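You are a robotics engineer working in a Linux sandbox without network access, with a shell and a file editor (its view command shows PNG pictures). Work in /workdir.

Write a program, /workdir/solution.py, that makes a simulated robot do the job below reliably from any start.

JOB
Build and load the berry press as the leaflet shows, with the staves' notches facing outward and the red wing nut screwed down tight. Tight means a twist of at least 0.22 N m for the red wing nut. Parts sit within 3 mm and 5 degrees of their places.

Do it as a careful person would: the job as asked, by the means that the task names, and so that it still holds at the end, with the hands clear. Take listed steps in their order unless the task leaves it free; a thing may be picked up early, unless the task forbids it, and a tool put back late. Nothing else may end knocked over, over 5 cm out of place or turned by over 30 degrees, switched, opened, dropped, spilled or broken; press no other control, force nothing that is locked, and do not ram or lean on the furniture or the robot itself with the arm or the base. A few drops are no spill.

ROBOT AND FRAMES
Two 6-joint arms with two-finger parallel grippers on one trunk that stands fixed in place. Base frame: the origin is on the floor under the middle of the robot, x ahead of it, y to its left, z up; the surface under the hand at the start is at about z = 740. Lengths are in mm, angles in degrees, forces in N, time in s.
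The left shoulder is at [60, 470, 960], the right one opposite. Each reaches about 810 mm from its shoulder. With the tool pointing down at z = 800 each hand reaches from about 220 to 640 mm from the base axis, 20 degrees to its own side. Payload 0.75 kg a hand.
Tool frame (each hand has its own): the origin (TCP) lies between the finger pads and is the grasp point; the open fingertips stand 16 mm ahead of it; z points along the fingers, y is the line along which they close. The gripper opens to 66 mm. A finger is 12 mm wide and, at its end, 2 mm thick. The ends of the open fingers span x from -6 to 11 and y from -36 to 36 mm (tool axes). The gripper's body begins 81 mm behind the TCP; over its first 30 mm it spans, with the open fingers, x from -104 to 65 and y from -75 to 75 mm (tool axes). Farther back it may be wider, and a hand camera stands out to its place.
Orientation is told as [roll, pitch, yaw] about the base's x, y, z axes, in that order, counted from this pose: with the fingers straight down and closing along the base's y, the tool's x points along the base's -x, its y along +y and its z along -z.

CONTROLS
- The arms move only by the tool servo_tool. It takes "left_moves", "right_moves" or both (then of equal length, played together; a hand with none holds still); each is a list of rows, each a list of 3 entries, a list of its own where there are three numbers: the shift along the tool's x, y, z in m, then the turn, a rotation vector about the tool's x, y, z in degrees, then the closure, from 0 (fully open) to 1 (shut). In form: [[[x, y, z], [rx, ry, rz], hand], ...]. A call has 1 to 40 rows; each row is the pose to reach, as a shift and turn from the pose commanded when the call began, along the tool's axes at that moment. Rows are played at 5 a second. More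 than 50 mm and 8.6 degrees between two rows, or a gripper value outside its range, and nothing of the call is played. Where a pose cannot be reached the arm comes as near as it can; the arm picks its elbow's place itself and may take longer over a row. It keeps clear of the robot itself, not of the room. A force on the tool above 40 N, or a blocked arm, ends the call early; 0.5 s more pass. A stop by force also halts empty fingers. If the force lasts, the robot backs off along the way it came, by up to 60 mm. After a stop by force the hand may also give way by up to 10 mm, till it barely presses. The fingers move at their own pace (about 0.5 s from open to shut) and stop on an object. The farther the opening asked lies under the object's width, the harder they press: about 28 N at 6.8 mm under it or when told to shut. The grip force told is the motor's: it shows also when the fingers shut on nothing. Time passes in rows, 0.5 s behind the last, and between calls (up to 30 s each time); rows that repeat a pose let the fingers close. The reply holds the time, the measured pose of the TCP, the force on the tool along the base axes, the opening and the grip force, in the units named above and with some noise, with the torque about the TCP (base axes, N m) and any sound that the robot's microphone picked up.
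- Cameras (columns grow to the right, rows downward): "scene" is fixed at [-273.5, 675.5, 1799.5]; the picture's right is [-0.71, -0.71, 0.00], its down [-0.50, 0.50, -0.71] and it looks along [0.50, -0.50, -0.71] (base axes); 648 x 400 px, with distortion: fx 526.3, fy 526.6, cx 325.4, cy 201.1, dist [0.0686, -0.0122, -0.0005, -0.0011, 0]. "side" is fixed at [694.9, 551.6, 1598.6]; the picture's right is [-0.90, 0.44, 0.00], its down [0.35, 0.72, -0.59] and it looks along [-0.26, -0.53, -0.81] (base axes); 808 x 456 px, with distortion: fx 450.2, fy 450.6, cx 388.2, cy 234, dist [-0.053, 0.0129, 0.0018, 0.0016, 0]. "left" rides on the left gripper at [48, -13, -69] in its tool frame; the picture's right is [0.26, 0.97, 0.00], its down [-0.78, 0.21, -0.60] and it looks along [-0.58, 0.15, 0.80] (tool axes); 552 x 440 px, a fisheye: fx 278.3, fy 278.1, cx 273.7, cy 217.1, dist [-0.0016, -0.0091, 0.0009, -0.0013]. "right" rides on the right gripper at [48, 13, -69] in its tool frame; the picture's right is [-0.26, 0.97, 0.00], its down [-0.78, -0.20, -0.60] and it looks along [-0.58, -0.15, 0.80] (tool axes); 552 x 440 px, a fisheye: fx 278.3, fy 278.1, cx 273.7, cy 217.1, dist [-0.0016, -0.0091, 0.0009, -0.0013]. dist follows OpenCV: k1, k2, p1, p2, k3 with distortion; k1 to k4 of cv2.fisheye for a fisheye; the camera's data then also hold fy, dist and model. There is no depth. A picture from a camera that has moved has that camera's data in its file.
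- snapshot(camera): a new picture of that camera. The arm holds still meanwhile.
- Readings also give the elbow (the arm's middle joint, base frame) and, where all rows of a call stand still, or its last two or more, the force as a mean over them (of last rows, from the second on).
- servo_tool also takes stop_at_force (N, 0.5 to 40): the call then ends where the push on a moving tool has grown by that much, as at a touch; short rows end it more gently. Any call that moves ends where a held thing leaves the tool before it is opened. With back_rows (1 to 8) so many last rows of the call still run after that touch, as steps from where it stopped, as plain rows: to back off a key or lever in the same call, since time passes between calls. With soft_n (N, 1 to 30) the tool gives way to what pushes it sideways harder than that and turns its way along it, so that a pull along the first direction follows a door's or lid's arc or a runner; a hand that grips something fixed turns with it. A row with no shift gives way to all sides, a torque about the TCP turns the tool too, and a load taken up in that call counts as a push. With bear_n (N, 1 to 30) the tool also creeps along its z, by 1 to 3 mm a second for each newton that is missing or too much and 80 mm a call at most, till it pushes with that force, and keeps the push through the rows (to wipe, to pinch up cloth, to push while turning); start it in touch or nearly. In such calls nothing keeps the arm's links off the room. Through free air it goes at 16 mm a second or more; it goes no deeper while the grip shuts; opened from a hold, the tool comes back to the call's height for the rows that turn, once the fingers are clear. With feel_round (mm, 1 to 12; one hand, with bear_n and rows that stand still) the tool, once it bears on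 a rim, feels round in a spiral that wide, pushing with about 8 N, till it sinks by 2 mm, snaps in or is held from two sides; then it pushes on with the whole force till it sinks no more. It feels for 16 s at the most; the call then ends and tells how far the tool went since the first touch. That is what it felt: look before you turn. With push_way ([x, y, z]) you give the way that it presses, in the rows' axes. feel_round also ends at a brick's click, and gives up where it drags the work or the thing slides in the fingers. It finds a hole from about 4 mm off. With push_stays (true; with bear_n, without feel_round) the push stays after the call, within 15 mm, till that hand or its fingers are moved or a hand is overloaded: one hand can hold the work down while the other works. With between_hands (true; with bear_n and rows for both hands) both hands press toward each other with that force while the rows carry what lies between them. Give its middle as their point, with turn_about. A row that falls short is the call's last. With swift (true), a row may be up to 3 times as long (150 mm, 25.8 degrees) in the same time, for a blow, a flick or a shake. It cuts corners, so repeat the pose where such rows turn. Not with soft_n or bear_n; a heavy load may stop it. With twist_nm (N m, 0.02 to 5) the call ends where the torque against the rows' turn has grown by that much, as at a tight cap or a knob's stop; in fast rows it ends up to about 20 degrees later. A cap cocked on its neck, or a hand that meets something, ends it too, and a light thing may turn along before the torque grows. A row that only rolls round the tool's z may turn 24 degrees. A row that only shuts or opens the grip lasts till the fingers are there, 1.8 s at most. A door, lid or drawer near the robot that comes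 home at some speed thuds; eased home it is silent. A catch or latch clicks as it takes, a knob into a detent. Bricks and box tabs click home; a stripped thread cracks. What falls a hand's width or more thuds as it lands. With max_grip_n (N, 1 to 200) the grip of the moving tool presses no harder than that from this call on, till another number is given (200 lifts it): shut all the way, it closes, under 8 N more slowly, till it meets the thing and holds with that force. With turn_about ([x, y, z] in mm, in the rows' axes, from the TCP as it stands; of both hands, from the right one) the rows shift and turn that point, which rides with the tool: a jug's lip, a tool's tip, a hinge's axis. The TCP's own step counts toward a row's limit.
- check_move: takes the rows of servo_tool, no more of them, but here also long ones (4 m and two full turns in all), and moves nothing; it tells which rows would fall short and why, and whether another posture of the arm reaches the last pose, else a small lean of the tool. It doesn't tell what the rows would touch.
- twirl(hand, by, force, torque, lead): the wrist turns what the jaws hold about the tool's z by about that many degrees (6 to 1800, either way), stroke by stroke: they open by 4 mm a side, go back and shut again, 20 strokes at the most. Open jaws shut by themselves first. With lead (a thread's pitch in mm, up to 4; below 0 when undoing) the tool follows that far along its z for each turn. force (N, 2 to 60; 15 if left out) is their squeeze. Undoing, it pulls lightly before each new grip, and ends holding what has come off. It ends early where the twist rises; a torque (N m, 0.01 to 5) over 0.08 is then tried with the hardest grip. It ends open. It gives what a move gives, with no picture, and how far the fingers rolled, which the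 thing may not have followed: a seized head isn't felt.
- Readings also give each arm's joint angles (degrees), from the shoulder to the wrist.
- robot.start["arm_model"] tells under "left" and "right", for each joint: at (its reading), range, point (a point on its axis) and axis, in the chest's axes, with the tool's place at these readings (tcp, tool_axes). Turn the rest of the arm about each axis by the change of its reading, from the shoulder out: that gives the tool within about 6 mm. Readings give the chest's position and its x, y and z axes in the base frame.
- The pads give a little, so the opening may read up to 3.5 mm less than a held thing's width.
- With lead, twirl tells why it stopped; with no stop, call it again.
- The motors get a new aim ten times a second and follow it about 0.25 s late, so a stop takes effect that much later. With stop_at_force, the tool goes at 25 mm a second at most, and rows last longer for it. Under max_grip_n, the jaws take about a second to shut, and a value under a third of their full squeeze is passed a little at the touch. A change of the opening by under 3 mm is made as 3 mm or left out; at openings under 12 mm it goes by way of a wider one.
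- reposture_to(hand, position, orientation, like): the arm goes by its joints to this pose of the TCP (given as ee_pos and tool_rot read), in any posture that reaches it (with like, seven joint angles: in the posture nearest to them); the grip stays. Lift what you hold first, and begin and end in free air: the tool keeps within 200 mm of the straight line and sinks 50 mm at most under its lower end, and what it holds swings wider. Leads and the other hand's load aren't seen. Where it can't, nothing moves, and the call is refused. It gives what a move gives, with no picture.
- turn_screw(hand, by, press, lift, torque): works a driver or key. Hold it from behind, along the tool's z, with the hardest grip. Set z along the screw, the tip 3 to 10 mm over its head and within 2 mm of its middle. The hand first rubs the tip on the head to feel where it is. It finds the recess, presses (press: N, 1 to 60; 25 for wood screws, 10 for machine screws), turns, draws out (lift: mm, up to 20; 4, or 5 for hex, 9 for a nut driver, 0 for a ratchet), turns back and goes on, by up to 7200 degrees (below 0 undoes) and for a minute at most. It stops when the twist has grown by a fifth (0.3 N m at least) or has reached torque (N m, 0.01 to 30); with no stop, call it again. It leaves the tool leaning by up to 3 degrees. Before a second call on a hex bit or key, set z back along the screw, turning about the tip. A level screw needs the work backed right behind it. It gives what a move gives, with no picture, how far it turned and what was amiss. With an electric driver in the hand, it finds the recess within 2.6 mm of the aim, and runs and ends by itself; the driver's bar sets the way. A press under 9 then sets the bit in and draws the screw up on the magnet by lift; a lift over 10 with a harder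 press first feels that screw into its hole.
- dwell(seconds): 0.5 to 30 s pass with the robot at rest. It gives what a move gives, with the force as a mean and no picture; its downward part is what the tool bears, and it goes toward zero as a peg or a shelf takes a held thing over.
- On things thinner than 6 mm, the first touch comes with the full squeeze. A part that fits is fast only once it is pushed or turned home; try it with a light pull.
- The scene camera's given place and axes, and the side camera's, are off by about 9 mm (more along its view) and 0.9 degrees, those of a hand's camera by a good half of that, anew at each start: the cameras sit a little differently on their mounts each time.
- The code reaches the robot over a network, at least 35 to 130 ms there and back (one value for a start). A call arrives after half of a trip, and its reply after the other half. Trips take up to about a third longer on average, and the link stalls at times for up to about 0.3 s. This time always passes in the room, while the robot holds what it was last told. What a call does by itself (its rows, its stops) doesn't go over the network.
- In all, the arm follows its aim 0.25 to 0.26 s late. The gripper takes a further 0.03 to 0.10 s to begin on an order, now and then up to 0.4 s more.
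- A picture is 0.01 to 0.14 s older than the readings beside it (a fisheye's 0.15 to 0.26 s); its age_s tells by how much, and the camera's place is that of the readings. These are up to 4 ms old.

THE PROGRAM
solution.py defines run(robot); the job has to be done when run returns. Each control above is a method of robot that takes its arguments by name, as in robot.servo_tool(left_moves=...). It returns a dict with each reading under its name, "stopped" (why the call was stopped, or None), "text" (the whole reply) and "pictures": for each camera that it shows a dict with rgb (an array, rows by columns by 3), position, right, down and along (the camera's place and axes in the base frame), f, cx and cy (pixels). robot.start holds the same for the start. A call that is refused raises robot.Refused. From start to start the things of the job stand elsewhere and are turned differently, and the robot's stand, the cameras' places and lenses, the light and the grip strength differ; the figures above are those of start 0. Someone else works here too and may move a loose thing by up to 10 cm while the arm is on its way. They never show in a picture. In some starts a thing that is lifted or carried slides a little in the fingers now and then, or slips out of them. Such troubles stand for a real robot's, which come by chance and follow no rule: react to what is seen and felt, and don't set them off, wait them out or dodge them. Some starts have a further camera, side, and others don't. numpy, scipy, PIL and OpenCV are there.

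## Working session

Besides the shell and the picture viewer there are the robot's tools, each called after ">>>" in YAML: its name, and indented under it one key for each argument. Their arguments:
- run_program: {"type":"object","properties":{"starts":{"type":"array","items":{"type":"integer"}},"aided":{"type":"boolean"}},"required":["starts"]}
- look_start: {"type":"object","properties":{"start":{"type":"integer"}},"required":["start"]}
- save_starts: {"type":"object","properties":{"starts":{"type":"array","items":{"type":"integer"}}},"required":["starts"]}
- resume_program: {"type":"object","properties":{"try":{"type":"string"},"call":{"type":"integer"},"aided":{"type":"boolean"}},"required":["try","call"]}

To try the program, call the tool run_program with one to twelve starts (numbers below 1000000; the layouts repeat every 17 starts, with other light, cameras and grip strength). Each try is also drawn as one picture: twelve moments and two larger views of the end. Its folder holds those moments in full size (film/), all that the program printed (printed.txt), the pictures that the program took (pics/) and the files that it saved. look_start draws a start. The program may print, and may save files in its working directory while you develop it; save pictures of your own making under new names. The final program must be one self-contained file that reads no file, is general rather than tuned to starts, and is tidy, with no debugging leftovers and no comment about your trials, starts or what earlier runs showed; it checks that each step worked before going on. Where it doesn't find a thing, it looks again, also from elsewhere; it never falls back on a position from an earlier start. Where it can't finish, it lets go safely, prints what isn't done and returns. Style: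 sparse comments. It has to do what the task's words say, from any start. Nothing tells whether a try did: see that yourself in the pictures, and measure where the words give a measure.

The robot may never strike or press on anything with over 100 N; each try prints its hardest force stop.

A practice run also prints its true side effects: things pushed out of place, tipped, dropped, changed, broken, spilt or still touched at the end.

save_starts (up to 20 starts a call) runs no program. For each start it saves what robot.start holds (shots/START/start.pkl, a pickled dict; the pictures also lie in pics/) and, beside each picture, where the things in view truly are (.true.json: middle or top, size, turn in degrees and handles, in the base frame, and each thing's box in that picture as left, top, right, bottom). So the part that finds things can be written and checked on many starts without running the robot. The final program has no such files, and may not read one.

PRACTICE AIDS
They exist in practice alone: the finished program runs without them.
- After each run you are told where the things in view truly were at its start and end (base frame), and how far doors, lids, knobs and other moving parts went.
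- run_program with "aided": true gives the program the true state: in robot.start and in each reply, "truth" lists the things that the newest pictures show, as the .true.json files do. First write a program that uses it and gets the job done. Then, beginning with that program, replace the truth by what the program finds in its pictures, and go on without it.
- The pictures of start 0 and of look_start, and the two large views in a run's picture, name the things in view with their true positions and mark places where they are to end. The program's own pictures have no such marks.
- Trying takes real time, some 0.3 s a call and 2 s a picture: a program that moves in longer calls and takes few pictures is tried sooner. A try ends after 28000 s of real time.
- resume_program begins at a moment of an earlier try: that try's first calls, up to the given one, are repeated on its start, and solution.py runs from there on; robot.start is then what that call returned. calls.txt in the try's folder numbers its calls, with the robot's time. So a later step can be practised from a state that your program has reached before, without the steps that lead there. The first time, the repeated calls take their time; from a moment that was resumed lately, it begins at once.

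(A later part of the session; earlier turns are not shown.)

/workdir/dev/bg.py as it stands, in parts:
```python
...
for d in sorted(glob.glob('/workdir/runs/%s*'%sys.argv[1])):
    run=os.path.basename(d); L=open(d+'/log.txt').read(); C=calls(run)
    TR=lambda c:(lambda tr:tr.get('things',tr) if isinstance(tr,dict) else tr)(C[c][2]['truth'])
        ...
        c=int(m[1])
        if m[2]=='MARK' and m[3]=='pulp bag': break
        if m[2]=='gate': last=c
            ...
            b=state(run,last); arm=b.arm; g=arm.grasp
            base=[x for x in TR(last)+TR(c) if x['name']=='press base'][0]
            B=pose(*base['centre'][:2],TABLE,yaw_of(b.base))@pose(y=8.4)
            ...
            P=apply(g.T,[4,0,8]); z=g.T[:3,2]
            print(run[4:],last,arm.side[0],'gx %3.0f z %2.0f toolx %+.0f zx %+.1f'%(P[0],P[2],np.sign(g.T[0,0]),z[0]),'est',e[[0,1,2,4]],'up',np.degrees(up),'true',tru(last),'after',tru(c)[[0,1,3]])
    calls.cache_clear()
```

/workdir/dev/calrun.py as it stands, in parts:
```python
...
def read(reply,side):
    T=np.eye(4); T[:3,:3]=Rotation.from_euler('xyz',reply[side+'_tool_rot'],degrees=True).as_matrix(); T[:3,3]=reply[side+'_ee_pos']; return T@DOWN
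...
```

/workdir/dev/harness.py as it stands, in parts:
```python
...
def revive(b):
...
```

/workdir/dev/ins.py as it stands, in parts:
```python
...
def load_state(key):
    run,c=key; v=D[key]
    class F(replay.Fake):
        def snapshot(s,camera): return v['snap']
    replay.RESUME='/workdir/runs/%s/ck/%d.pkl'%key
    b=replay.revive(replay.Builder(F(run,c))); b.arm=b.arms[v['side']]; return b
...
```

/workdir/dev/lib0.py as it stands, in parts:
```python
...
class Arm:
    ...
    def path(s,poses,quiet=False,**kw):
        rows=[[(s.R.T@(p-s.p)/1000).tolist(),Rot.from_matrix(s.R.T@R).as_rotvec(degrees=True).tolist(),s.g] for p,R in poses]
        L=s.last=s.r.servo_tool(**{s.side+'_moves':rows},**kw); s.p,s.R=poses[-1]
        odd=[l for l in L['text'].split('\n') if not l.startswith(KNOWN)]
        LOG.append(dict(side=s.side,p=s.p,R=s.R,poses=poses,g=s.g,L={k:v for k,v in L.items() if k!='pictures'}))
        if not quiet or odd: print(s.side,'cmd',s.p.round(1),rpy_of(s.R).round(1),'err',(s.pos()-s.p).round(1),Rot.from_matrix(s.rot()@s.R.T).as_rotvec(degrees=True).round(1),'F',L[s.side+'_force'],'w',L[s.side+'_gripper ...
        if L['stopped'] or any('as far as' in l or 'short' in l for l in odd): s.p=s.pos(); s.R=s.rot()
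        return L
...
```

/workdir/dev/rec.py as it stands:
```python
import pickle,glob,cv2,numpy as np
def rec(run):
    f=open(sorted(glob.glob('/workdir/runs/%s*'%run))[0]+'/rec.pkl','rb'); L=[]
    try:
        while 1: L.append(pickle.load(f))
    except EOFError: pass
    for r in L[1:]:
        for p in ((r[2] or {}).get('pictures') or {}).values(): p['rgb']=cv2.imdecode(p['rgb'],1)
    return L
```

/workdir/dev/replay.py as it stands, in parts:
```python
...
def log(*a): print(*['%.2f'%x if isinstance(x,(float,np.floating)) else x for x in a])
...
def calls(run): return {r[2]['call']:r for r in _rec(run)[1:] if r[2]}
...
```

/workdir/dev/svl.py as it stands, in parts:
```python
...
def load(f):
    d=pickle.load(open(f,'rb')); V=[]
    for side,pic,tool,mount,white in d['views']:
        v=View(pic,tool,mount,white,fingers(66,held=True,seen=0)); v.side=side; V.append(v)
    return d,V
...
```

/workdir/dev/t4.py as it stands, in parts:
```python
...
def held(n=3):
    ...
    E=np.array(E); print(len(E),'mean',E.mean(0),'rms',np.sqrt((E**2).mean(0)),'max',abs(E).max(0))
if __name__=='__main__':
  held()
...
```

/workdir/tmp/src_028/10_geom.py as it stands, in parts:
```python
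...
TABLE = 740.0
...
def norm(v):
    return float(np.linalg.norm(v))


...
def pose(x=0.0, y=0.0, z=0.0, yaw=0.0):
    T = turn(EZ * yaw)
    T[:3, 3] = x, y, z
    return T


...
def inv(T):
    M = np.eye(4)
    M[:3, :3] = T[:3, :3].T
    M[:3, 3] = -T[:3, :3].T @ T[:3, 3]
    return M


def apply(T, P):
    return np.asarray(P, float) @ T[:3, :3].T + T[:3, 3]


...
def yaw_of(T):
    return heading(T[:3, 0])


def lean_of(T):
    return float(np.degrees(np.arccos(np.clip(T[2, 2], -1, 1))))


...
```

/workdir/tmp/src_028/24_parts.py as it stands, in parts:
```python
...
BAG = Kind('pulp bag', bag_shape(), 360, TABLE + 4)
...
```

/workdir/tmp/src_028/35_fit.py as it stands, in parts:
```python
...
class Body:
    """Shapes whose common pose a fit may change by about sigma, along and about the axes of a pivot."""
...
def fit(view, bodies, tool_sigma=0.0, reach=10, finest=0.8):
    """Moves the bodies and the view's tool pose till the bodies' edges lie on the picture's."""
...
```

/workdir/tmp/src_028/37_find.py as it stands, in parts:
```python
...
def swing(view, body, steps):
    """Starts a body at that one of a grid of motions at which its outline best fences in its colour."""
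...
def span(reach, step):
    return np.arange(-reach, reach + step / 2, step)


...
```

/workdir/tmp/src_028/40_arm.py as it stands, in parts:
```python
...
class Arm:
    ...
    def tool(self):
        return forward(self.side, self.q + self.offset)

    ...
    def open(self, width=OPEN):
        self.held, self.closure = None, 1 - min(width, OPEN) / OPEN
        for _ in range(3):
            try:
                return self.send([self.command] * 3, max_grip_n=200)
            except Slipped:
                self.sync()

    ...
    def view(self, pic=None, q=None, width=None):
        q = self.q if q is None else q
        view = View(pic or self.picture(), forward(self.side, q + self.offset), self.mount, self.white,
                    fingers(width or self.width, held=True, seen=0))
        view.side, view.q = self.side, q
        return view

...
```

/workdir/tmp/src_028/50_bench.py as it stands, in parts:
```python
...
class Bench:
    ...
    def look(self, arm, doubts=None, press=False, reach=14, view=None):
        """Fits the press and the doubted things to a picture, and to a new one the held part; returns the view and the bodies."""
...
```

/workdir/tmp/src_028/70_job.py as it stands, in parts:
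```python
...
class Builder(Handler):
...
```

View /workdir/tmp/a.png

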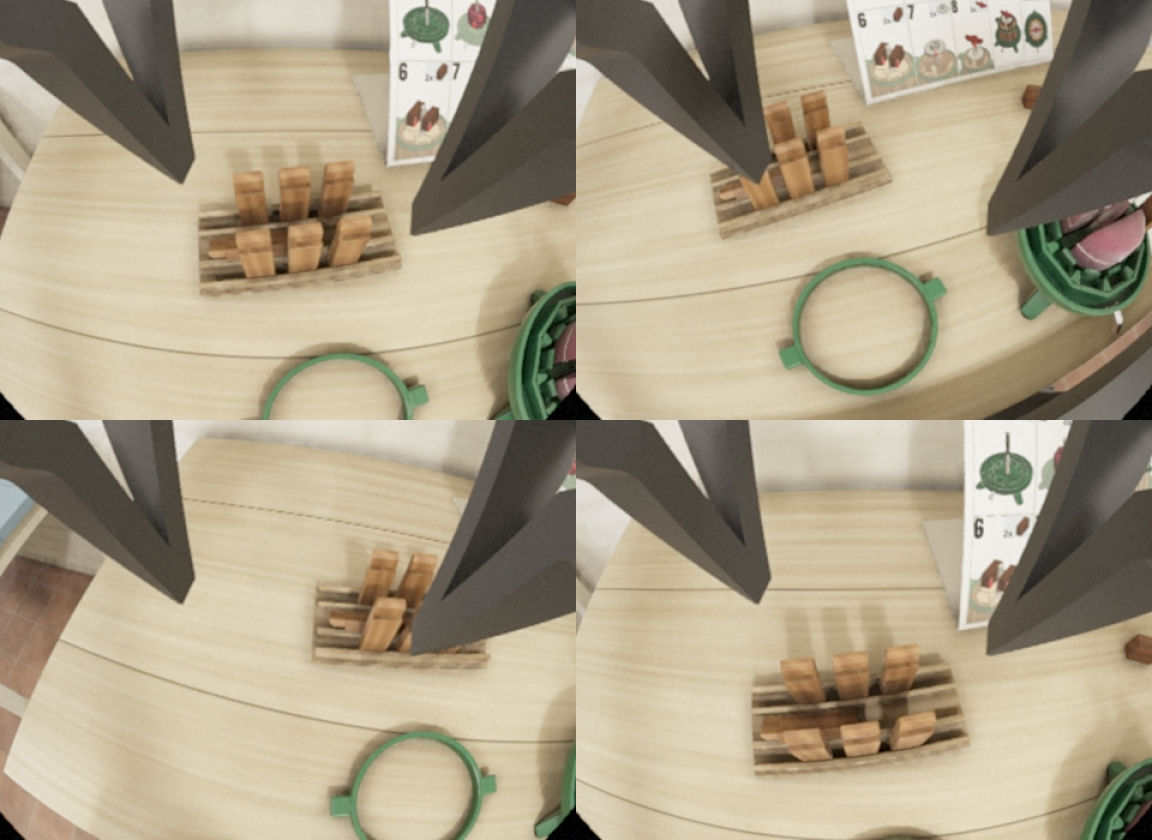

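```bash
cd /workdir && ./lg 028_start62 | awk '/plan half/{f=1} f' | grep -E 'plan|move|gate|sunk|SNAG|seated|grip ' | head -75 | cut -c1-110
```

```text
[436 699] plan half board 1 cost 7.4 10 [92, 98]
[436 699] move right 22 lean 0 [339.8 -380.4 740] [312.5 20 740] False
[446 723] sunk to -2 [-1.7 -0.1 1 0 0.1 -0.2] [-1.4 0.3 6.2]
[450 728] plan half board 1 cost 3.0 10 [92, 96]
[450 728] move left 45 lean 12 [312.5 20 740] [445.5 129 852] True
[462 758] grip 0.54 0.54 [-0.3 0 0.4 -0.2 0.3 0.2]
[464 761] grip 0.32 0.36 [1.3 0.1 -2.2 0.8 2.6 0.7]
[464 761] gate [0.7 -0.6 3 0.6 -2.7 -0.4]
[466 763] grip 0.35 0.38 [0.1 0 -0.4 0 0.2 0]
[466 763] gate [-0.1 -0.7 -1.4 0.1 0.1 0.2]
[467 765] sunk to 32 [0 -0.6 -39 0.1 0.2 0] [2 -1.1 3]
[468 766] sunk to 32 [-1.5 0.2 -37.7 0.2 0.5 0] [1.3 -0.4 3.2]
[471 769] sunk to 32 [0 0.2 -34.8 0.2 0 -0.2] [-1.1 0.7 2.4]
[472 770] sunk to 32 [-0.3 0.5 -32.3 0.2 0 -0.3] [1.8 -1.7 2.4]
[473 771] sunk to 29 [-0.2 0.3 -29 0.2 0 -0.4] [1.2 -1.5 2.5]
[474 771] grip 0.38 0.29 [0 0 -0.4 -0.1 0.1 0.2]
[475 772] sunk to 24 [-0.1 0.4 -24.2 0.2 0 -0.3] [1.3 -1.4 3.6]
[476 772] grip 0.43 0.43 [0 0 -0.1 0 -0.3 0]
[477 774] sunk to 18 [-0.6 0.2 -18.3 0.3 0.1 -0.4] [-0.3 -0.3 3.3]
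[478 774] grip 0.39 0.39 [0 0 -0.1 0 -0.1 0]
[483 778] grip 0.42 0.42 [0 0 0 0 0.1 0]
[483 778] gate [0.4 -0.5 -1.1 0.2 0.4 -0.2]
[484 781] sunk to 0.50 [0 -1.3 -2.8 0.1 0.4 -0.3] [-8.5 6.9 4.9]
[491 788] seated half board score 0.72 [-1.3 0.4 0 0 0.5] 
[491 788] plan half board 0 cost 7.0 28 [92]
[491 788] move right 22 lean 0 [320.2 -261.1 740] [312.5 20 740] False
[502 816] sunk to -2 [-0.7 -0.3 1.9 0 0.1 -0.1] [-2.9 -5.8 6.4]
[506 821] plan half board 0 cost 2.5 28 [96]
[506 821] move left 34 lean 12 [312.5 20 740] [390.7 124.7 852] True
[517 846] grip 0.54 0.55 [0 -0.1 -0.3 -0.2 0.5 -0.1]
[523 853] grip 0.46 0.48 [-0.2 0 0.7 -0.1 -0.5 0]
[523 853] gate [0.3 -1.2 -0.1 -0.3 -0.3 -0.2]
[526 855] grip 0.48 0.48 [-0.2 0 0.3 -0.1 -0.2 0]
[526 855] gate [0.5 0.3 -0.8 -0.2 -0.6 -0.1]
[527 857] sunk to 32 [0.2 -0.3 -39.1 -0.1 -0.3 -0.1] [0.4 -0.4 3.2]
[528 858] sunk to 32 [-0.3 0.1 -36.3 -0.1 -0.3 -0.1] [0.6 -1.2 3.8]
[529 859] sunk to 32 [-1 1.5 -35 -0.1 -0.1 0] [1.1 -0.6 5.7]
[531 861] sunk to 32 [-0.9 0.1 -33.4 -0.5 0.2 0.4] [-0.2 1.2 6.7]
[533 864] sunk to 32 [0.7 -0.2 -32.1 -0.6 -0.1 0.3] [3.9 -3.8 7.2]
[534 865] sunk to 29 [0.7 0.3 -30.2 -0.6 0 0.3] [-2.3 1.7 7.5]
[535 865] grip 0.33 0.47 [-0.7 -0.8 0.2 -2.8 -1.5 0]
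[536 866] sunk to 24 [1.7 2 -25.3 -0.5 0.1 0.7] [0.3 -3.6 9]
[537 866] grip 0.28 0.43 [-0.1 -0.7 -1.4 -2.9 -0.8 -1.1]
[537 866] SNAGGED (4.792470679154345, 6.553241241063035)
[540 871] grip 0.37 0.42 [-1.6 0.4 -0.3 0.9 -6 -1.4]
[543 875] grip 0.36 0.43 [2.6 0.2 7 -0.5 7.4 -0.4]
[543 875] gate [0.5 -0.5 -7.8 -1 7.5 -1.2]
[549 881] grip 0.36 0.35 [0 0 0.4 0.1 0.3 -0.1]
[549 881] gate [-0.6 -1.7 1.7 0.5 0.2 0.1]
[554 885] grip 0.34 0.33 [-0.1 0 0 0 0.2 0.1]
[554 885] gate [-0.9 -1.4 1.7 1.3 -0.3 -0.6]
[555 887] sunk to 32 [-1.3 -1.1 -37.6 1.5 -0.3 -0.7] [-0.2 2.1 5.2]
[560 892] sunk to 32 [0.6 0.1 -33.6 2.4 -1.3 -0.5] [1.4 0.8 3.6]
[561 894] sunk to 32 [1.4 0.4 -31.3 2.3 -1.5 -0.5] [-1 4.1 3.3]
[562 894] sunk to 29 [1.6 0.7 -29.7 2.5 -1.4 -0.4] [-0.2 1.1 4.1]
[563 894] grip 0.24 0.29 [-0.2 0 0 0 0.2 -0.1]
[568 900] sunk to 24 [0.1 1.1 -25.3 2.3 -0.5 0.4] [-0.5 1.9 5.3]
[569 900] grip 0.23 0.36 [0 0.6 -4.4 2.2 4 3.8]
[569 900] SNAGGED (5.238213225651815, 5.199196447968496)
[572 905] grip 0.50 0.59 [1.1 0.8 -1.3 0.2 2.6 2]
[575 909] grip 0.45 0.44 [0.1 0 0.6 0 0.3 0.1]
[575 909] gate [0.9 0.2 1.9 0 0.7 0]
[576 911] sunk to 32 [0.6 0.8 -36.2 0 1 0.2] [0.6 -0.9 4.2]
[580 915] sunk to 32 [0.4 1.8 -32.8 -0.3 1.2 0.1] [-0.4 -1.2 5.2]
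[581 916] sunk to 29 [0.1 1.6 -29 -0.4 1.2 0] [-1 0.5 4.7]
[582 916] grip 0.45 0.47 [0.5 0.1 0.5 0.4 -0.3 -0.2]
[586 921] sunk to 24 [0.5 -1 -25.8 -0.9 1.4 -0.2] [0.9 -2.1 3.5]
[587 921] grip 0.38 0.28 [0 0 -0.3 0 -0.1 0]
[589 924] sunk to 18 [-0.2 -1.7 -16.6 -0.7 1.6 0.2] [0.5 -1.1 4.3]
[590 924] grip 0.39 0.42 [-1.6 -0.4 0.1 1.2 -5 0.4]
[590 924] SNAGGED (3.6642401814241152, 4.024426844230066)
[593 928] grip 0.53 0.52 [0 0 -0.3 0.1 0.6 -0.3]
[596 932] grip 0.43 0.43 [0.1 0 0.6 0.1 0.1 0.1]
[596 932] gate [0.5 -0.1 1.4 0.2 -0.2 -0.3]
[597 934] sunk to 32 [1.6 0.8 -36.7 0.5 -0.4 -0.3] [1 -0.6 3.9]
```

```bash
cd /workdir && python3 dev/st.py 028_start62 028_start63 028_start64 028_start66 2>&1 | cut -c1-220; ./lg 028_start64 'hoop' | cut -c1-140
```

```text
62 412 -0.1    0.0    0.2    1.2    0.7    0.6    1.1   -0.2    0.4    0.8   hoop None
62 436 -1.4/3  0.0    0.2    1.2    0.7    0.6    1.1   -0.2    0.4    0.8   hoop [  0.6  -0.4 135. ]
62 624 -0.5    1.4/1  0.2    1.2    0.4   -0.7/1 -0.2/1 -0.2    0.4    0.8   hoop [  1.7   1.5 135. ]
63 397  0.5   -0.8    0.1    0.5    0.4    0.2    0.3    0.8    0.4    0.8   hoop None
63 416  0.5   -0.8    0.1    0.5    0.4   -1.6/3  0.3    0.8    0.4   -0.2   hoop [  0.5  -1.4 135. ]
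63 673 -0.5   -0.3    0.1    0.5    0.7   -0.7/2  0.3    0.8    1.9/1  0.8/1 hoop [ -0.5  -1.3 135. ]
64 399  0.6    0.3    0.9   -0.3   -0.0   -0.7   -0.0   -0.3    0.5    0.2   hoop None
64 422  0.6    0.3    0.9    0.5   -2.2/3 -0.7   -0.8   -0.3    0.5    0.5   hoop [  0.2   1.6 135. ]
64 641  0.9    0.3   -0.1   -0.3   -0.0   -0.4   -0.8   -0.3   -0.1    0.2   hoop [ -0.8   0.6 135. ]
66 363 -0.4    0.7    0.3    1.0    0.2    0.4    0.5    0.2    0.2    1.0   hoop None
66 383 -0.4    0.7    0.3    1.0    0.2   -0.6/2 -0.1    0.2    0.2    0.1   hoop [ -1.   -0.5 135. ]
[40 60] found hoop [343.2 382.7 740 0 0 80.5] 0.83
[399 693] plan hoop 0 cost 1.3 62 [53]
[402 700] sight hoop score 0.68 merit 0.47 [-1.1 0 0 0 0 0.1] [0.1 0.5 3 -0.5 0.3 0]
[420 727] PLACED hoop score 0.52 [0.5 1.7 -2.5 0.2 -0.3]
[420 727] seated hoop score 0.52 [0.2 1.9 0 0 -0.3] AMISS TRUE [0.2 1.6 -0.6] yaw -1.1 tilt 0 base [-0.2 -3.1]
[420 727] plan hoop 0 cost 7.8 62 [13]
[422 731] sight hoop score 0.50 merit 0.21 [0.4 0.3 -0.7 0 0 0] [-0.4 0.8 0.2 0.1 -0.4 0.1]
[422 731] fine after all hoop [-0.2 1.6 -0.7 0.1 -0.3] TRUE [0.2 1.6 -0.6] yaw -1.1 tilt 0 base [-0.2 -3.1]
[422 731] MARK hoop real 1011
[577 969] plan hoop 0 cost 7.8 62 [13]
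[579 973] sight hoop score 0.51 merit 0.21 [1.2 -0.1 -0.6 0 0.1 -0.1] [-0.7 0.6 -0.6 0 -0.3 0.1]
[599 995] PLACED hoop score 0.51 [-1 0.4 -2.4 0.2 -0.1]
[599 995] seated hoop score 0.49 [-1.9 0.1 0 0 -0.2] AMISS TRUE [-1.8 0.6 -0.6] yaw -0.1 tilt 0 base [-0.2 -3.1]
[599 995] plan hoop 0 cost 7.8 62 [13]
[601 997] sight hoop score 0.48 merit 0.19 [0.2 0.2 -0.6 -0.1 0 0.3] [-1.2 0.5 -0.6 0 -0.4 -0.1]
[619 1019] PLACED hoop score 0.50 [-0.7 1.3 -2.5 0.3 0.1]
[619 1019] seated hoop score 0.47 [-1.9 0.9 0 0 0] AMISS TRUE [-0.8 1.6 -0.6] yaw -0.1 tilt 0 base [-0.2 -3.1]
[619 1019] plan hoop 0 cost 7.4 62 [13]
[621 1021] sight hoop score 0.48 merit 0.19 [0 0.1 -0.6 0 0 0.3] [-1.2 0.3 -0.4 -0.1 -0.5 0]
[641 1044] PLACED hoop score 0.51 [-1.1 0.4 -2.4 0 0.5]
[641 1044] seated hoop score 0.48 [-2.1 0.1 0 0 0.4] AMISS TRUE [-0.8 0.6 -0.6] yaw -0.1 tilt 0 base [-0.2 -3.1]
```

```bash
cd /workdir/dev && cat > hg.py <<'EOF'
"""held-bag grip test: first look after each pick"""
from replay import *
import sys,re,replay
replay.log=lambda *a:None
np.set_printoptions(precision=1,suppress=True)
P='/workdir/tmp/hg.pkl'
if not os.path.exists(P):
  D={}
  for d in sorted(glob.glob('/workdir/runs/028*')):
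    run=os.path.basename(d); L=open(d+'/log.txt').read(); C=calls(run)
    TR=lambda c:(lambda tr:tr.get('things',tr) if isinstance(tr,dict) else tr)(C[c][2]['truth'])
    fresh=False; keys=[]
    for m in re.finditer(r'\[(\d+) \d+\] (gripped|grip|MARK) (.*)',L):
        c=int(m[1])
        if m[2]=='MARK' and m[3].startswith('pulp bag'): break
        if m[2]=='gripped': fresh=True; n=0; keys=[]
        if m[2]=='grip':
            D[run,c]=dict(snap=C[c][2],side=C[c][1]['camera'],truth=TR(c),first=fresh); fresh=False
    calls.cache_clear()
  pickle.dump(D,open(P,'wb'))
D=pickle.load(open(P,'rb'))
def load_state(key):
    v=D[key]
    class F(replay.Fake):
        def snapshot(s,camera): return v['snap']
    replay.RESUME='/workdir/runs/%s/ck/%d.pkl'%key
    b=replay.revive(replay.Builder(F(*key))); b.arm=b.arms[v['side']]; return b
def judge(b,v,tool,grip):
    base=[x for x in v['truth'] if x['name']=='press base'][0]
    B=pose(*base['centre'][:2],TABLE,yaw_of(b.base))@pose(y=8.4); E=inv(b.base)@tool@grip; p=apply(E,BAG.middle)
    x=min([x for x in v['truth'] if 'bag' in x['name']],key=lambda x:norm(apply(inv(B),x['centre'])-p))
    return np.r_[(p-apply(inv(B),x['centre']))@E[:3,:3],lean_of(E),x['tilt']]
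if __name__=='__main__':
  for key,v in D.items():
    if not v['first']: continue
    b=load_state(key); arm=b.arm
    if not arm.held or arm.held.kind is not BAG or not any(x['name']=='press base' for x in v['truth']): continue
    g0=arm.grip; view,bo=b.look(arm,{},True,16); g1=arm.grip
    S=[]
    for sg in ((1,1,2.5,1.5,0.3,5),(1,1,2.5,1.5,5,5)):
        bd=Body(BAG.parts,g0,sg,held=True,pivot=arm.grasp.pads)
        if sg[4]>1: swing(view,bd,[span(6,2),[0],span(6,2),[0],span(12,1.5),span(10,2)])
        fit(view,[bd],reach=6); S.append(bd)
    Pp=apply(arm.grasp.T,[4,0,8])
    print(key[0][9:],key[1],arm.side[0],'gx %3.0f'%Pp[0],'pick',judge(b,v,view.tool,g0),*['| %.2f %s %s'%(s.score,s.d[[0,2,4]],judge(b,v,view.tool,s.T)[:4]) for s in S])
EOF
python3 hg.py | sed -E 's/ +/ /g; s/\[ /[/g'
```

```text
60 66 l gx -19 pick [0.5 0.6 -2.2 0.7 2. ] | 0.78 [-0.2 1.4 0. ] [0.7 -0.7 -0.7 0.5] | 0.78 [-0.3 1.6 -0.3] [0.8 -0.8 -0.7 0.8]
60 93 l gx 24 pick [-1.9 0.7 -3.2 0.2 0. ] | 0.57 [-0.9 1.8 -0. ] [-0.9 0.6 -1.4 0.2] | 0.55 [-1. 1.9 -0. ] [-0.9 1. -1.3 0.5]
61 95 r gx 24 pick [-0.4 0.2 -2.8 0.7 1. ] | 0.71 [0.4 3.2 0. ] [-0. 0. 0.4 0.6] | 0.71 [0.4 1.1 3.9] [-0.6 0.1 -0. 3.3]
61 120 l gx -24 pick [-0. 0.1 -0.2 0.5 1. ] | 0.77 [-1.3 -0.5 0. ] [1.3 -0.1 -0.7 0.5] | 0.78 [-1. -1.5 2.1] [1.4 -0.1 -0.8 2.5]
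61 139 l gx -24 pick [-0.5 0.5 -0.7 0.1 0. ] | 0.76 [-1.3 -0.3 0. ] [0.8 0.1 -0.9 0.2] | 0.76 [-0.9 -1.4 2.7] [1. 0.1 -1. 2.8]
61 161 r gx -24 pick [1.1 1.9 -3.7 0.6 0. ] | 0.65 [1. 0.2 -0. ] [0.2 0.8 -3.6 0.8] | 0.67 [0.4 2.3 -4.5] [-0.7 1.1 -3.3 5.1]
61 192 l gx -24 pick [-1.4 0.6 -0.8 0.4 2. ] | 0.78 [-1.2 -0.6 0. ] [-0.1 0.1 -1.3 0.6] | 0.78 [-0.8 -1.3 1.9] [-0.1 0.1 -1.3 1.6]
61 214 l gx -24 pick [-0.8 0.4 -0.8 0. 1. ] | 0.77 [-0. -0.1 0. ] [-0.8 0. -0.9 0.2] | 0.77 [0.1 -0.3 0.6] [-0.8 -0. -0.8 0.7]
62 89 l gx -24 pick [-0.5 0.2 -4.2 0.3 0. ] | 0.64 [-0.4 3.5 0.1] [-0.1 0.7 -0.7 2. ] | 0.70 [0.1 1.4 4.9] [0.3 0.7 -0.8 4.6]
62 111 l gx -24 pick [-0.8 0.5 1.1 0.2 1. ] | 0.77 [-0.9 -1. 0. ] [0.1 0.9 0.1 1.5] | 0.76 [-0.7 -1.2 0.5] [0.1 0.9 0.1 1.6]
62 145 l gx -24 pick [0.6 0.1 -4.4 0.3 0. ] | 0.68 [0.9 3.6 -0. ] [-0.3 0.3 -0.8 2.6] | 0.69 [0.6 3.9 -0.9] [-0.3 0.3 -0.8 2.8]
62 176 l gx -24 pick [0.6 1.1 -0.3 0.4 3. ] | 0.78 [0.3 -0.7 -0. ] [0.3 1.4 -1. 0.4] | 0.78 [-0.1 -0.1 -1.4] [0.4 1.4 -1. 1.6]
63 84 r gx 24 pick [-0.4 1. -4. 0.6 1. ] | 0.81 [-0.2 3.7 0. ] [-0.6 0.4 -0.3 0.6] | 0.81 [-0.1 3.7 0.1] [-0.6 0.4 -0.3 0.5]
63 136 r gx -19 pick [2.5 0.8 -1.8 0.2 0. ] | 0.53 [-0.5 0.7 -0. ] [2. 0.5 -1.1 0.7] | 0.54 [-0.7 0.5 -0.7] [2. 0.7 -1.1 0.6]
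63 167 l gx -24 pick [1.6 0.1 0.2 0.1 1. ] | 0.70 [0.4 0.2 -0. ] [1.1 -0. 0.5 1. ] | 0.59 [0.7 0.4 -2.8] [0.3 0.2 -0.5 3. ]
64 110 l gx 24 pick [-1.2 1. -3.6 0.1 0. ] | 0.68 [0.2 1.7 0. ] [-1. 0.4 -1.9 0.5] | 0.67 [0.2 1.7 0. ] [-1. 0.4 -1.9 0.5]
64 142 l gx -24 pick [0.1 0.8 -0.4 0.2 1. ] | 0.80 [-0. -1. 0.] [0.2 0.1 -1.4 0.2] | 0.80 [0.2 -1.3 0.7] [0.2 0.2 -1.4 0.6]
64 181 l gx -19 pick [-1. 1. -1.1 0.1 0. ] | 0.76 [-0.6 0.1 0. ] [-0.4 0.3 -0.9 0.2] | 0.76 [-0.5 0.1 0.2] [-0.4 0.3 -0.9 0.2]
65 154 r gx 19 pick [2.4 1.5 -2.1 1.2 7. ] | 0.68 [-1.4 -0. 0. ] [1. 0.6 -2.1 1.2] | 0.73 [-1.3 -0.2 3.7] [0.3 0.4 -1. 2.6]
65 183 r gx 24 pick [2.3 1.8 0.3 0.4 1. ] | 0.77 [-2.6 -1.1 0. ] [-0.3 1.7 -0.8 0.4] | 0.77 [-2.3 -1.7 1.6] [-0.4 1.7 -0.8 1.8]
65 202 r gx 24 pick [0.4 1.2 0.2 0.8 1. ] | 0.78 [-0.6 -1.1 0. ] [-0.3 0.9 -0.9 0.1] | 0.78 [-0.5 -1.4 0.7] [-0.3 0.9 -0.9 0.7]
65 226 r gx -19 pick [1.4 0.1 -1.8 0.2 1. ] | 0.54 [0. 1.1 0. ] [1.4 -0.3 -0.7 0.4] | 0.51 [-0.9 0.8 4.5] [-0.6 -1.6 -2.4 4.7]
65 264 l gx -24 pick [0.4 0.9 -0.5 0.6 1. ] | 0.78 [0.7 0.1 -0. ] [-0.2 0.5 -0.4 0.6] | 0.77 [0.6 0.2 -0.4] [-0.3 0.5 -0.4 0.4]
66 68 r gx 24 pick [0.2 1.1 -4.3 0.7 1. ] | 0.68 [-0.2 2. 0. ] [0. 0.7 -2.3 0.6] | 0.67 [-0. 2.7 1.8] [-0.3 0.7 -0.8 1.3]
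66 94 r gx -19 pick [-4.5 1.5 0.2 0.4 2. ] | 0.41 [0. 0.3 -0. ] [-4.5 -0. 0.5 1.1] | 0.41 [0.8 2.3 -3.4] [-2.2 -1.1 3.8 3.1]
66 138 l gx -19 pick [-0.9 0.6 -0.5 0.9 1. ] | 0.79 [-0.8 -0.1 0. ] [-0.1 -0.2 -0.7 1.2] | 0.79 [-0.7 -0.2 0.1] [-0.1 -0.2 -0.7 1.2]
67 70 r gx 24 pick [0.1 -0.4 -2.5 0.6 0. ] | 0.77 [-1. 3.3 0. ] [-0.9 -0.6 0.9 0.7] | 0.79 [-0.7 2.6 1.7] [-0.9 -0.7 0.9 1.3]
67 101 r gx 24 pick [1.2 0.5 -0.2 0.4 1. ] | 0.76 [-1.6 0.2 0. ] [-0.4 0.2 0.1 0.7] | 0.75 [-1.4 -0.1 0.8] [-0.4 0.1 0. 0.8]
67 126 r gx -19 pick [-1.9 1.3 -3. 0.5 0. ] | 0.54 [0.6 1.9 -0. ] [-1.2 1.4 -1. 0.4] | 0.56 [0.4 1.5 -1.1] [-1.1 1.4 -1.1 0.8]
```

```bash
cd /workdir && python3 - <<'EOF'
import glob,re,numpy as np,collections
D=collections.defaultdict(list)
for f in glob.glob('runs/02[678]*/log.txt'):
    for m in re.finditer(r'\] (PLACED|sight) (.*?) score (\S+)( merit (\S+))?',open(f).read()):
        D[m[1],m[2]].append(float(m[3]))
        if m[5]: D['merit',m[2]].append(float(m[5]))
for k in sorted(D): print(k,len(D[k]),np.sort(D[k])[:6],np.median(D[k]))
EOF
grep "pale berry" tmp/src_026/32_colours.py; cat src/18_shape.py | sed -n 1,137p; cat src/20_shapes.py src/22_base.py
```

```text
('PLACED', 'block') 42 [0.55 0.58 0.63 0.64 0.65 0.65] 0.705
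('PLACED', 'half board') 43 [0.36 0.49 0.52 0.54 0.56 0.57] 0.76
('PLACED', 'hoop') 35 [0.45 0.47 0.47 0.48 0.48 0.48] 0.54
('PLACED', 'plate') 17 [0.44 0.5  0.52 0.53 0.54 0.55] 0.59
('PLACED', 'pulp bag') 67 [0.55 0.58 0.58 0.62 0.64 0.65] 0.78
('PLACED', 'stave') 198 [0.56 0.58 0.59 0.59 0.59 0.6 ] 0.68
('PLACED', 'wing nut') 17 [0.36 0.39 0.54 0.58 0.6  0.6 ] 0.61
('merit', 'block') 64 [-0.    0.    0.02  0.04  0.07  0.07] 0.53
('merit', 'half board') 77 [0.   0.   0.05 0.13 0.14 0.22] 0.48
('merit', 'hoop') 50 [0.13 0.13 0.14 0.14 0.16 0.17] 0.20500000000000002
('merit', 'plate') 24 [0.36 0.41 0.44 0.44 0.45 0.45] 0.555
('merit', 'pulp bag') 86 [0.04 0.06 0.07 0.08 0.08 0.08] 0.575
('merit', 'stave') 199 [0.14 0.16 0.16 0.16 0.17 0.18] 0.39
('merit', 'wing nut') 23 [0.29 0.43 0.45 0.45 0.46 0.48] 0.52
('sight', 'block') 64 [0.04 0.08 0.38 0.51 0.6  0.6 ] 0.79
('sight', 'half board') 77 [0.03 0.13 0.4  0.46 0.58 0.6 ] 0.71
('sight', 'hoop') 50 [0.4  0.41 0.42 0.43 0.44 0.45] 0.505
('sight', 'plate') 24 [0.5  0.51 0.51 0.53 0.54 0.55] 0.6
('sight', 'pulp bag') 86 [0.43 0.53 0.56 0.59 0.6  0.6 ] 0.76
('sight', 'stave') 199 [0.51 0.56 0.58 0.59 0.59 0.6 ] 0.68
('sight', 'wing nut') 23 [0.5  0.54 0.55 0.56 0.56 0.58] 0.62
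    'pale berry': lambda light, red, blue: above(red, 0.05, 0.1) * above(red + blue, 0.15, 0.15),


# ---------------------------------------------------------------- shapes

class Shape:
    """Convex pieces and turned profiles, with points along their edges."""

    def __init__(self, colour=None):
        self.colour, self.cover = colour, self
        self.edges = np.zeros((0, 14))
        self.hulls, self.cones, self.corners, self.faces, self.skins = [], [], [], [], {}

    def add_edges(self, P, T, Na, Nb, crease, weight):
        n = len(P)
        cols = [np.broadcast_to(c, (n, 3)) for c in (P, T, Na, Nb)]
        self.edges = np.vstack([self.edges, np.c_[(*cols, np.full(n, crease), np.full(n, weight))]])

    def hull(self, points, step=4.0, weight=1.0, sharp=20.0, keep=None):
        points = np.asarray(points, float)
        h = ConvexHull(points)
        self.hulls.append(h.equations[np.unique(h.equations.round(4), axis=0, return_index=True)[1]])
        self.corners.append(points[h.vertices])
        self.faces.extend(points[h.simplices])
        for i, tri in enumerate(h.simplices if weight else []):
            for k, j in enumerate(h.neighbors[i]):
                na, nb = h.equations[i, :3], h.equations[j, :3]
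                if j < i or na @ nb > 0.9999:
                    continue
                a, b = points[np.delete(tri, k)]
                n = int(norm(b - a) / step + 0.7)
                if n and (keep is None or keep(a, b)):
                    P = a + np.outer((np.arange(n) + 0.5) / n, b - a)
                    self.add_edges(P, unit(b - a), na, nb, na @ nb < np.cos(np.radians(sharp)), weight)
        return self

    def box(self, x, y, z, at=np.eye(4), **options):
        return self.hull(apply(at, [(a, b, c) for a in x for b in y for c in z]), **options)

    def prism(self, section, x, at=np.eye(4), **options):
        """A section in y and z, drawn out along x."""
        return self.hull(apply(at, [(a, b, c) for a in x for b, c in section]), **options)

    def lathe(self, profile, centre=(0.0, 0.0), step=4.0, weight=1.0, sharp=20.0, hide=()):
        """A closed profile of (r, z), counterclockwise, turned about an upright axis."""
        prof = np.asarray(profile, float)
        side = unit(np.roll(prof, -1, 0) - prof)
        normals = np.c_[side[:, 1], -side[:, 0]]
        for i, (r, z) in enumerate(prof):
            nxt = prof[(i + 1) % len(prof)]
            if max(r, nxt[0]) > 0:
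                self.cones.append([*centre, r, z, *nxt, *normals[i], step, weight])
            if r > 0:
                n = int(2 * np.pi * r / step) + 6
                a = (np.arange(n) + 0.37 * i) * 2 * np.pi / n
                out = np.c_[np.cos(a), np.sin(a), 0 * a]
                P = out * r + [*centre, z]
                na, nb = (out * m[0] + EZ * m[1] for m in (normals[i - 1], normals[i]))
                self.corners.append(P[::max(1, n // 16)])
                if weight and i not in hide:
                    crease = normals[i - 1] @ normals[i] < np.cos(np.radians(sharp))
                    self.add_edges(P, np.cross(EZ, out), na, nb, crease, weight)
        return self

    def outline(self, eye):
        """Edge points that face the eye: place, direction, outward normal (0 at creases), weight."""
        E = self.edges
        to_eye = unit(eye - E[:, :3])
        fa, fb = (E[:, 6:9] * to_eye).sum(1), (E[:, 9:12] * to_eye).sum(1)
        rim = fa * fb < 0
        ok = rim | ((E[:, 12] > 0) & (np.minimum(fa, fb) > 0))
        rows = [np.c_[E[:, :6], unit(E[:, 6:9] + E[:, 9:12]) * rim[:, None], E[:, 13]][ok]]
        for cx, cy, r0, z0, r1, z1, a, b, step, weight in self.cones:
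            e = eye - [cx, cy, 0]
            c = (r0 - b * (e[2] - z0) / a) / np.hypot(e[0], e[1] + 1e-9) if a > 0.3 and weight else 2
            n = int(np.hypot(r1 - r0, z1 - z0) / step + 0.5)
            for s in (-1, 1) if abs(c) < 1 and n else ():
                out = polar(heading(e) + s * np.degrees(np.arccos(c)))
                p0, p1 = out * r0 + [cx, cy, z0], out * r1 + [cx, cy, z1]
                P = p0 + np.outer((np.arange(n) + 0.5) / n, p1 - p0)
                rows.append(np.c_[P, np.tile(np.r_[unit(p1 - p0), out * a + EZ * b, weight], (n, 1))])
        return np.vstack(rows)

    def hides(self, eye, P, slack=0.5):
        """Which of the points lie behind this shape as seen from the eye."""
        hidden = np.zeros(len(P), bool)
        D = P - eye
        length = np.linalg.norm(D, axis=1)
        D = D / length[:, None]
        mid, size = self.ball()
        along = D @ (mid - eye)
        near = np.flatnonzero((norm(mid - eye) ** 2 - along ** 2 < size ** 2) & (length > along - size))
        D, end, hit = D[near], length[near] - slack, hidden[near]
        with np.errstate(divide='ignore', invalid='ignore'):
            for planes in self.hulls if len(near) else ():
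                rate = D @ planes[:, :3].T
                t = -(planes[:, :3] @ eye + planes[:, 3] + 0.05) / rate
                enter, leave = np.where(rate < 0, t, 0).max(1), np.where(rate >= 0, t, 1e9).min(1)
                hit |= enter < np.minimum(leave, end)
            for cx, cy, r0, z0, r1, z1, a, b, _, _ in self.cones if len(near) else ():
                e = eye - [cx, cy, 0]
                if abs(a) < 1e-6:
                    roots = [(z0 - e[2]) / D[:, 2]]
                else:
                    k, m = r0 - b * (e[2] - z0) / a, -b * D[:, 2] / a
                    A, B = (D[:, :2] ** 2).sum(1) - m * m, D[:, :2] @ e[:2] - k * m
                    root = np.sqrt(B * B - A * (e[:2] @ e[:2] - k * k) - 1e-3)
                    roots = [(-B - root) / A, (-B + root) / A]
                for t in roots:
                    X = e + D * t[:, None]
                    s = (np.hypot(X[:, 0], X[:, 1]) - r0) / (r1 - r0) if abs(a) < 1e-6 else (X[:, 2] - z0) / (z1 - z0)
                    hit |= (t > 0) & (t < end - slack) & (s >= 0) & (s <= 1)
        hidden[near] = hit
        return hidden

    def ball(self):
        if not hasattr(self, 'points'):
            self.points = np.vstack(self.corners)
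            self.middle = (self.points.min(0) + self.points.max(0)) / 2
            self.size = np.linalg.norm(self.points - self.middle, axis=1).max() + 2
        return self.middle, self.size

    def skin(self, step):
        """Points all over the surface, about a step apart."""
        if step not in self.skins:
            P = []
            for a, b, c in self.faces:
                n = int(max(norm(a - b), norm(b - c), norm(c - a)) / step * 1.5) + 1
                u, v = np.triu_indices(n + 1)
                P.append(a + np.outer(u, b - c) / n + np.outer(v, c - a) / n)
            for cx, cy, r0, z0, r1, z1, *_ in self.cones:
                for r, z in np.linspace((r0, z0), (r1, z1), int(np.hypot(r1 - r0, z1 - z0) / step) + 2):
                    a = np.linspace(0, 2 * np.pi, int(2 * np.pi * r / step) + 2)
                    P.append(np.c_[cx + r * np.cos(a), cy + r * np.sin(a), z + 0 * a])
            P = np.vstack(P)
            P = P[np.argsort(-np.linalg.norm(P - self.ball()[0], axis=1))]
            self.skins[step] = P[np.unique(np.floor(P / step), axis=0, return_index=True)[1]]
        return self.skins[step]


def finger_shape(side):
    def points(rows):
        return [(x, side * y, z) for x, y, z in rows]
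    blade = [(8.8, 0, 16), (-0.9, 0, 16), (8.8, 2.1, 16), (-0.9, 2.1, 16),
             (20.2, 5.7, -42), (20.2, 27.8, -42), (-25.8, 6.9, -54), (-25.8, 26, -54)]
    shape = Shape('dark').hull(points(blade), step=1.5, sharp=120, keep=lambda a, b: max(a[2], b[2]) > 0)
    swollen = [(x + np.sign(x - 4), y + (1 if i % 2 * (i > 3) or i in (2, 3) else -1), z + 1) for i, (x, y, z) in enumerate(blade)]
    shape.cover = Shape().hull(points(swollen), weight=0)
    knuckle = [(21, -41), (26, -46), (28, -54), (25, -61), (20, -80), (-26, -80), (-27, -52)]
    shape.cover.hull(points([(x, y, z) for x, z in knuckle for y in (4.5, 29)]), weight=0)
    return shape


FINGERS = {side: finger_shape(side) for side in (-1, 1)}


def fingers(width, **options):
    return [Body(FINGERS[side], pose(y=side * width / 2), **options) for side in (-1, 1)]


def hand_shape(side):
    body = Shape().box((-26, 26), (-76, 76), (-112, -76), weight=0).box((-104, -20), (-24, 24), (-140, -92), weight=0)
    return body.box((25, 68), (side * 3, side * 25), (-95, -66), weight=0).box((-35, 35), (-35, 35), (-235, -110), weight=0)


HANDS = {'left': hand_shape(-1), 'right': hand_shape(1)}


@lru_cache(None)
def hand_cloud(side, width):
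    """Points on the gripper's body and its fingers, in the tool's frame; a narrow gap between the fingers counts as solid."""
    clouds = [HANDS[side].skin(7)]
    for way, finger in FINGERS.items():
        tip, rest = finger.skin(2), finger.cover.skin(5)
        points = np.vstack([tip[tip[:, 2] > -25], rest[rest[:, 2] <= -25]])
        clouds.append(points + EY * way * width / 2)
    if width < 26:
        clouds.append(points[::3] * [1, 0, 1])
    return np.vstack(clouds)


def base_shape():
    s = Shape('green').lathe([(0, 39.7), (91.6, 39.7), (93.5, 46), (97, 62), (91.5, 62), (91.5, FLOOR), (0, FLOOR)], hide=(5,), sharp=40)
    top, slant = 67.3, np.tan(np.radians(18))
    for k in range(10):
        at = pose(yaw=18 + 36 * k)
        wall = [(77.3, FLOOR), (77.3, top), (72.1, top), (70.2, 64.6), (70.2, FLOOR)]
        s.hull(apply(at, [(r, side * r * slant, z) for side in (-1, 1) for r, z in wall]), sharp=35,
               keep=lambda a, b: min(a[2], b[2]) > 60 and norm(a - b) > 20)
        lip = [(50.6, FLOOR), (50.6, top), (54.2, top), (55.2, 65.5), (55.2, FLOOR)]
        s.hull(apply(at, [(r, y, z) for y in (-10, 10) for r, z in lip]), sharp=35, keep=lambda a, b: max(a[2], b[2]) > 60)
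        wedge = [(59, 3.2, FLOOR), (59, 3.2, 64), (59.6, 2.2, top), (73.4, 7.9, FLOOR), (73.4, 7.9, 64), (73.4, 6.7, top)]
        s.hull(apply(pose(yaw=36 * k), [(r, side * y, z) for side in (-1, 1) for r, y, z in wedge]), sharp=35,
               keep=lambda a, b: min(a[2], b[2]) > 66)
    s.prism([(-9.1, FLOOR), (9.1, FLOOR), (6.4, 57.4), (-6.4, 57.4)], (-46, 46))
    leg = [(105.7, 10, 2.5), (88, 10, 2.5), (76.6, 12.8, 39.7), (50, 12.8, 39.7)]
    for a in (90, 210, 330):
        s.hull(apply(pose(yaw=a), [(r, side * y, z) for side in (-1, 1) for r, y, z in leg]), keep=lambda a, b: min(a[2], b[2]) < 30)
    return s


FLOOR, SPINDLE_TOP = 50.0, 216.0
BASE = base_shape()
SPINDLE = Shape('steel').lathe([(0, 57), (6.9, 57), (6.9, SPINDLE_TOP - 4), (3.9, SPINDLE_TOP), (0, SPINDLE_TOP)], hide=(1,))
PRESS = [(BASE, np.eye(4)), (SPINDLE, np.eye(4))]
SPOUT = Shape().box((-8, 8), (-127, -85), (15, 50), weight=0)
```

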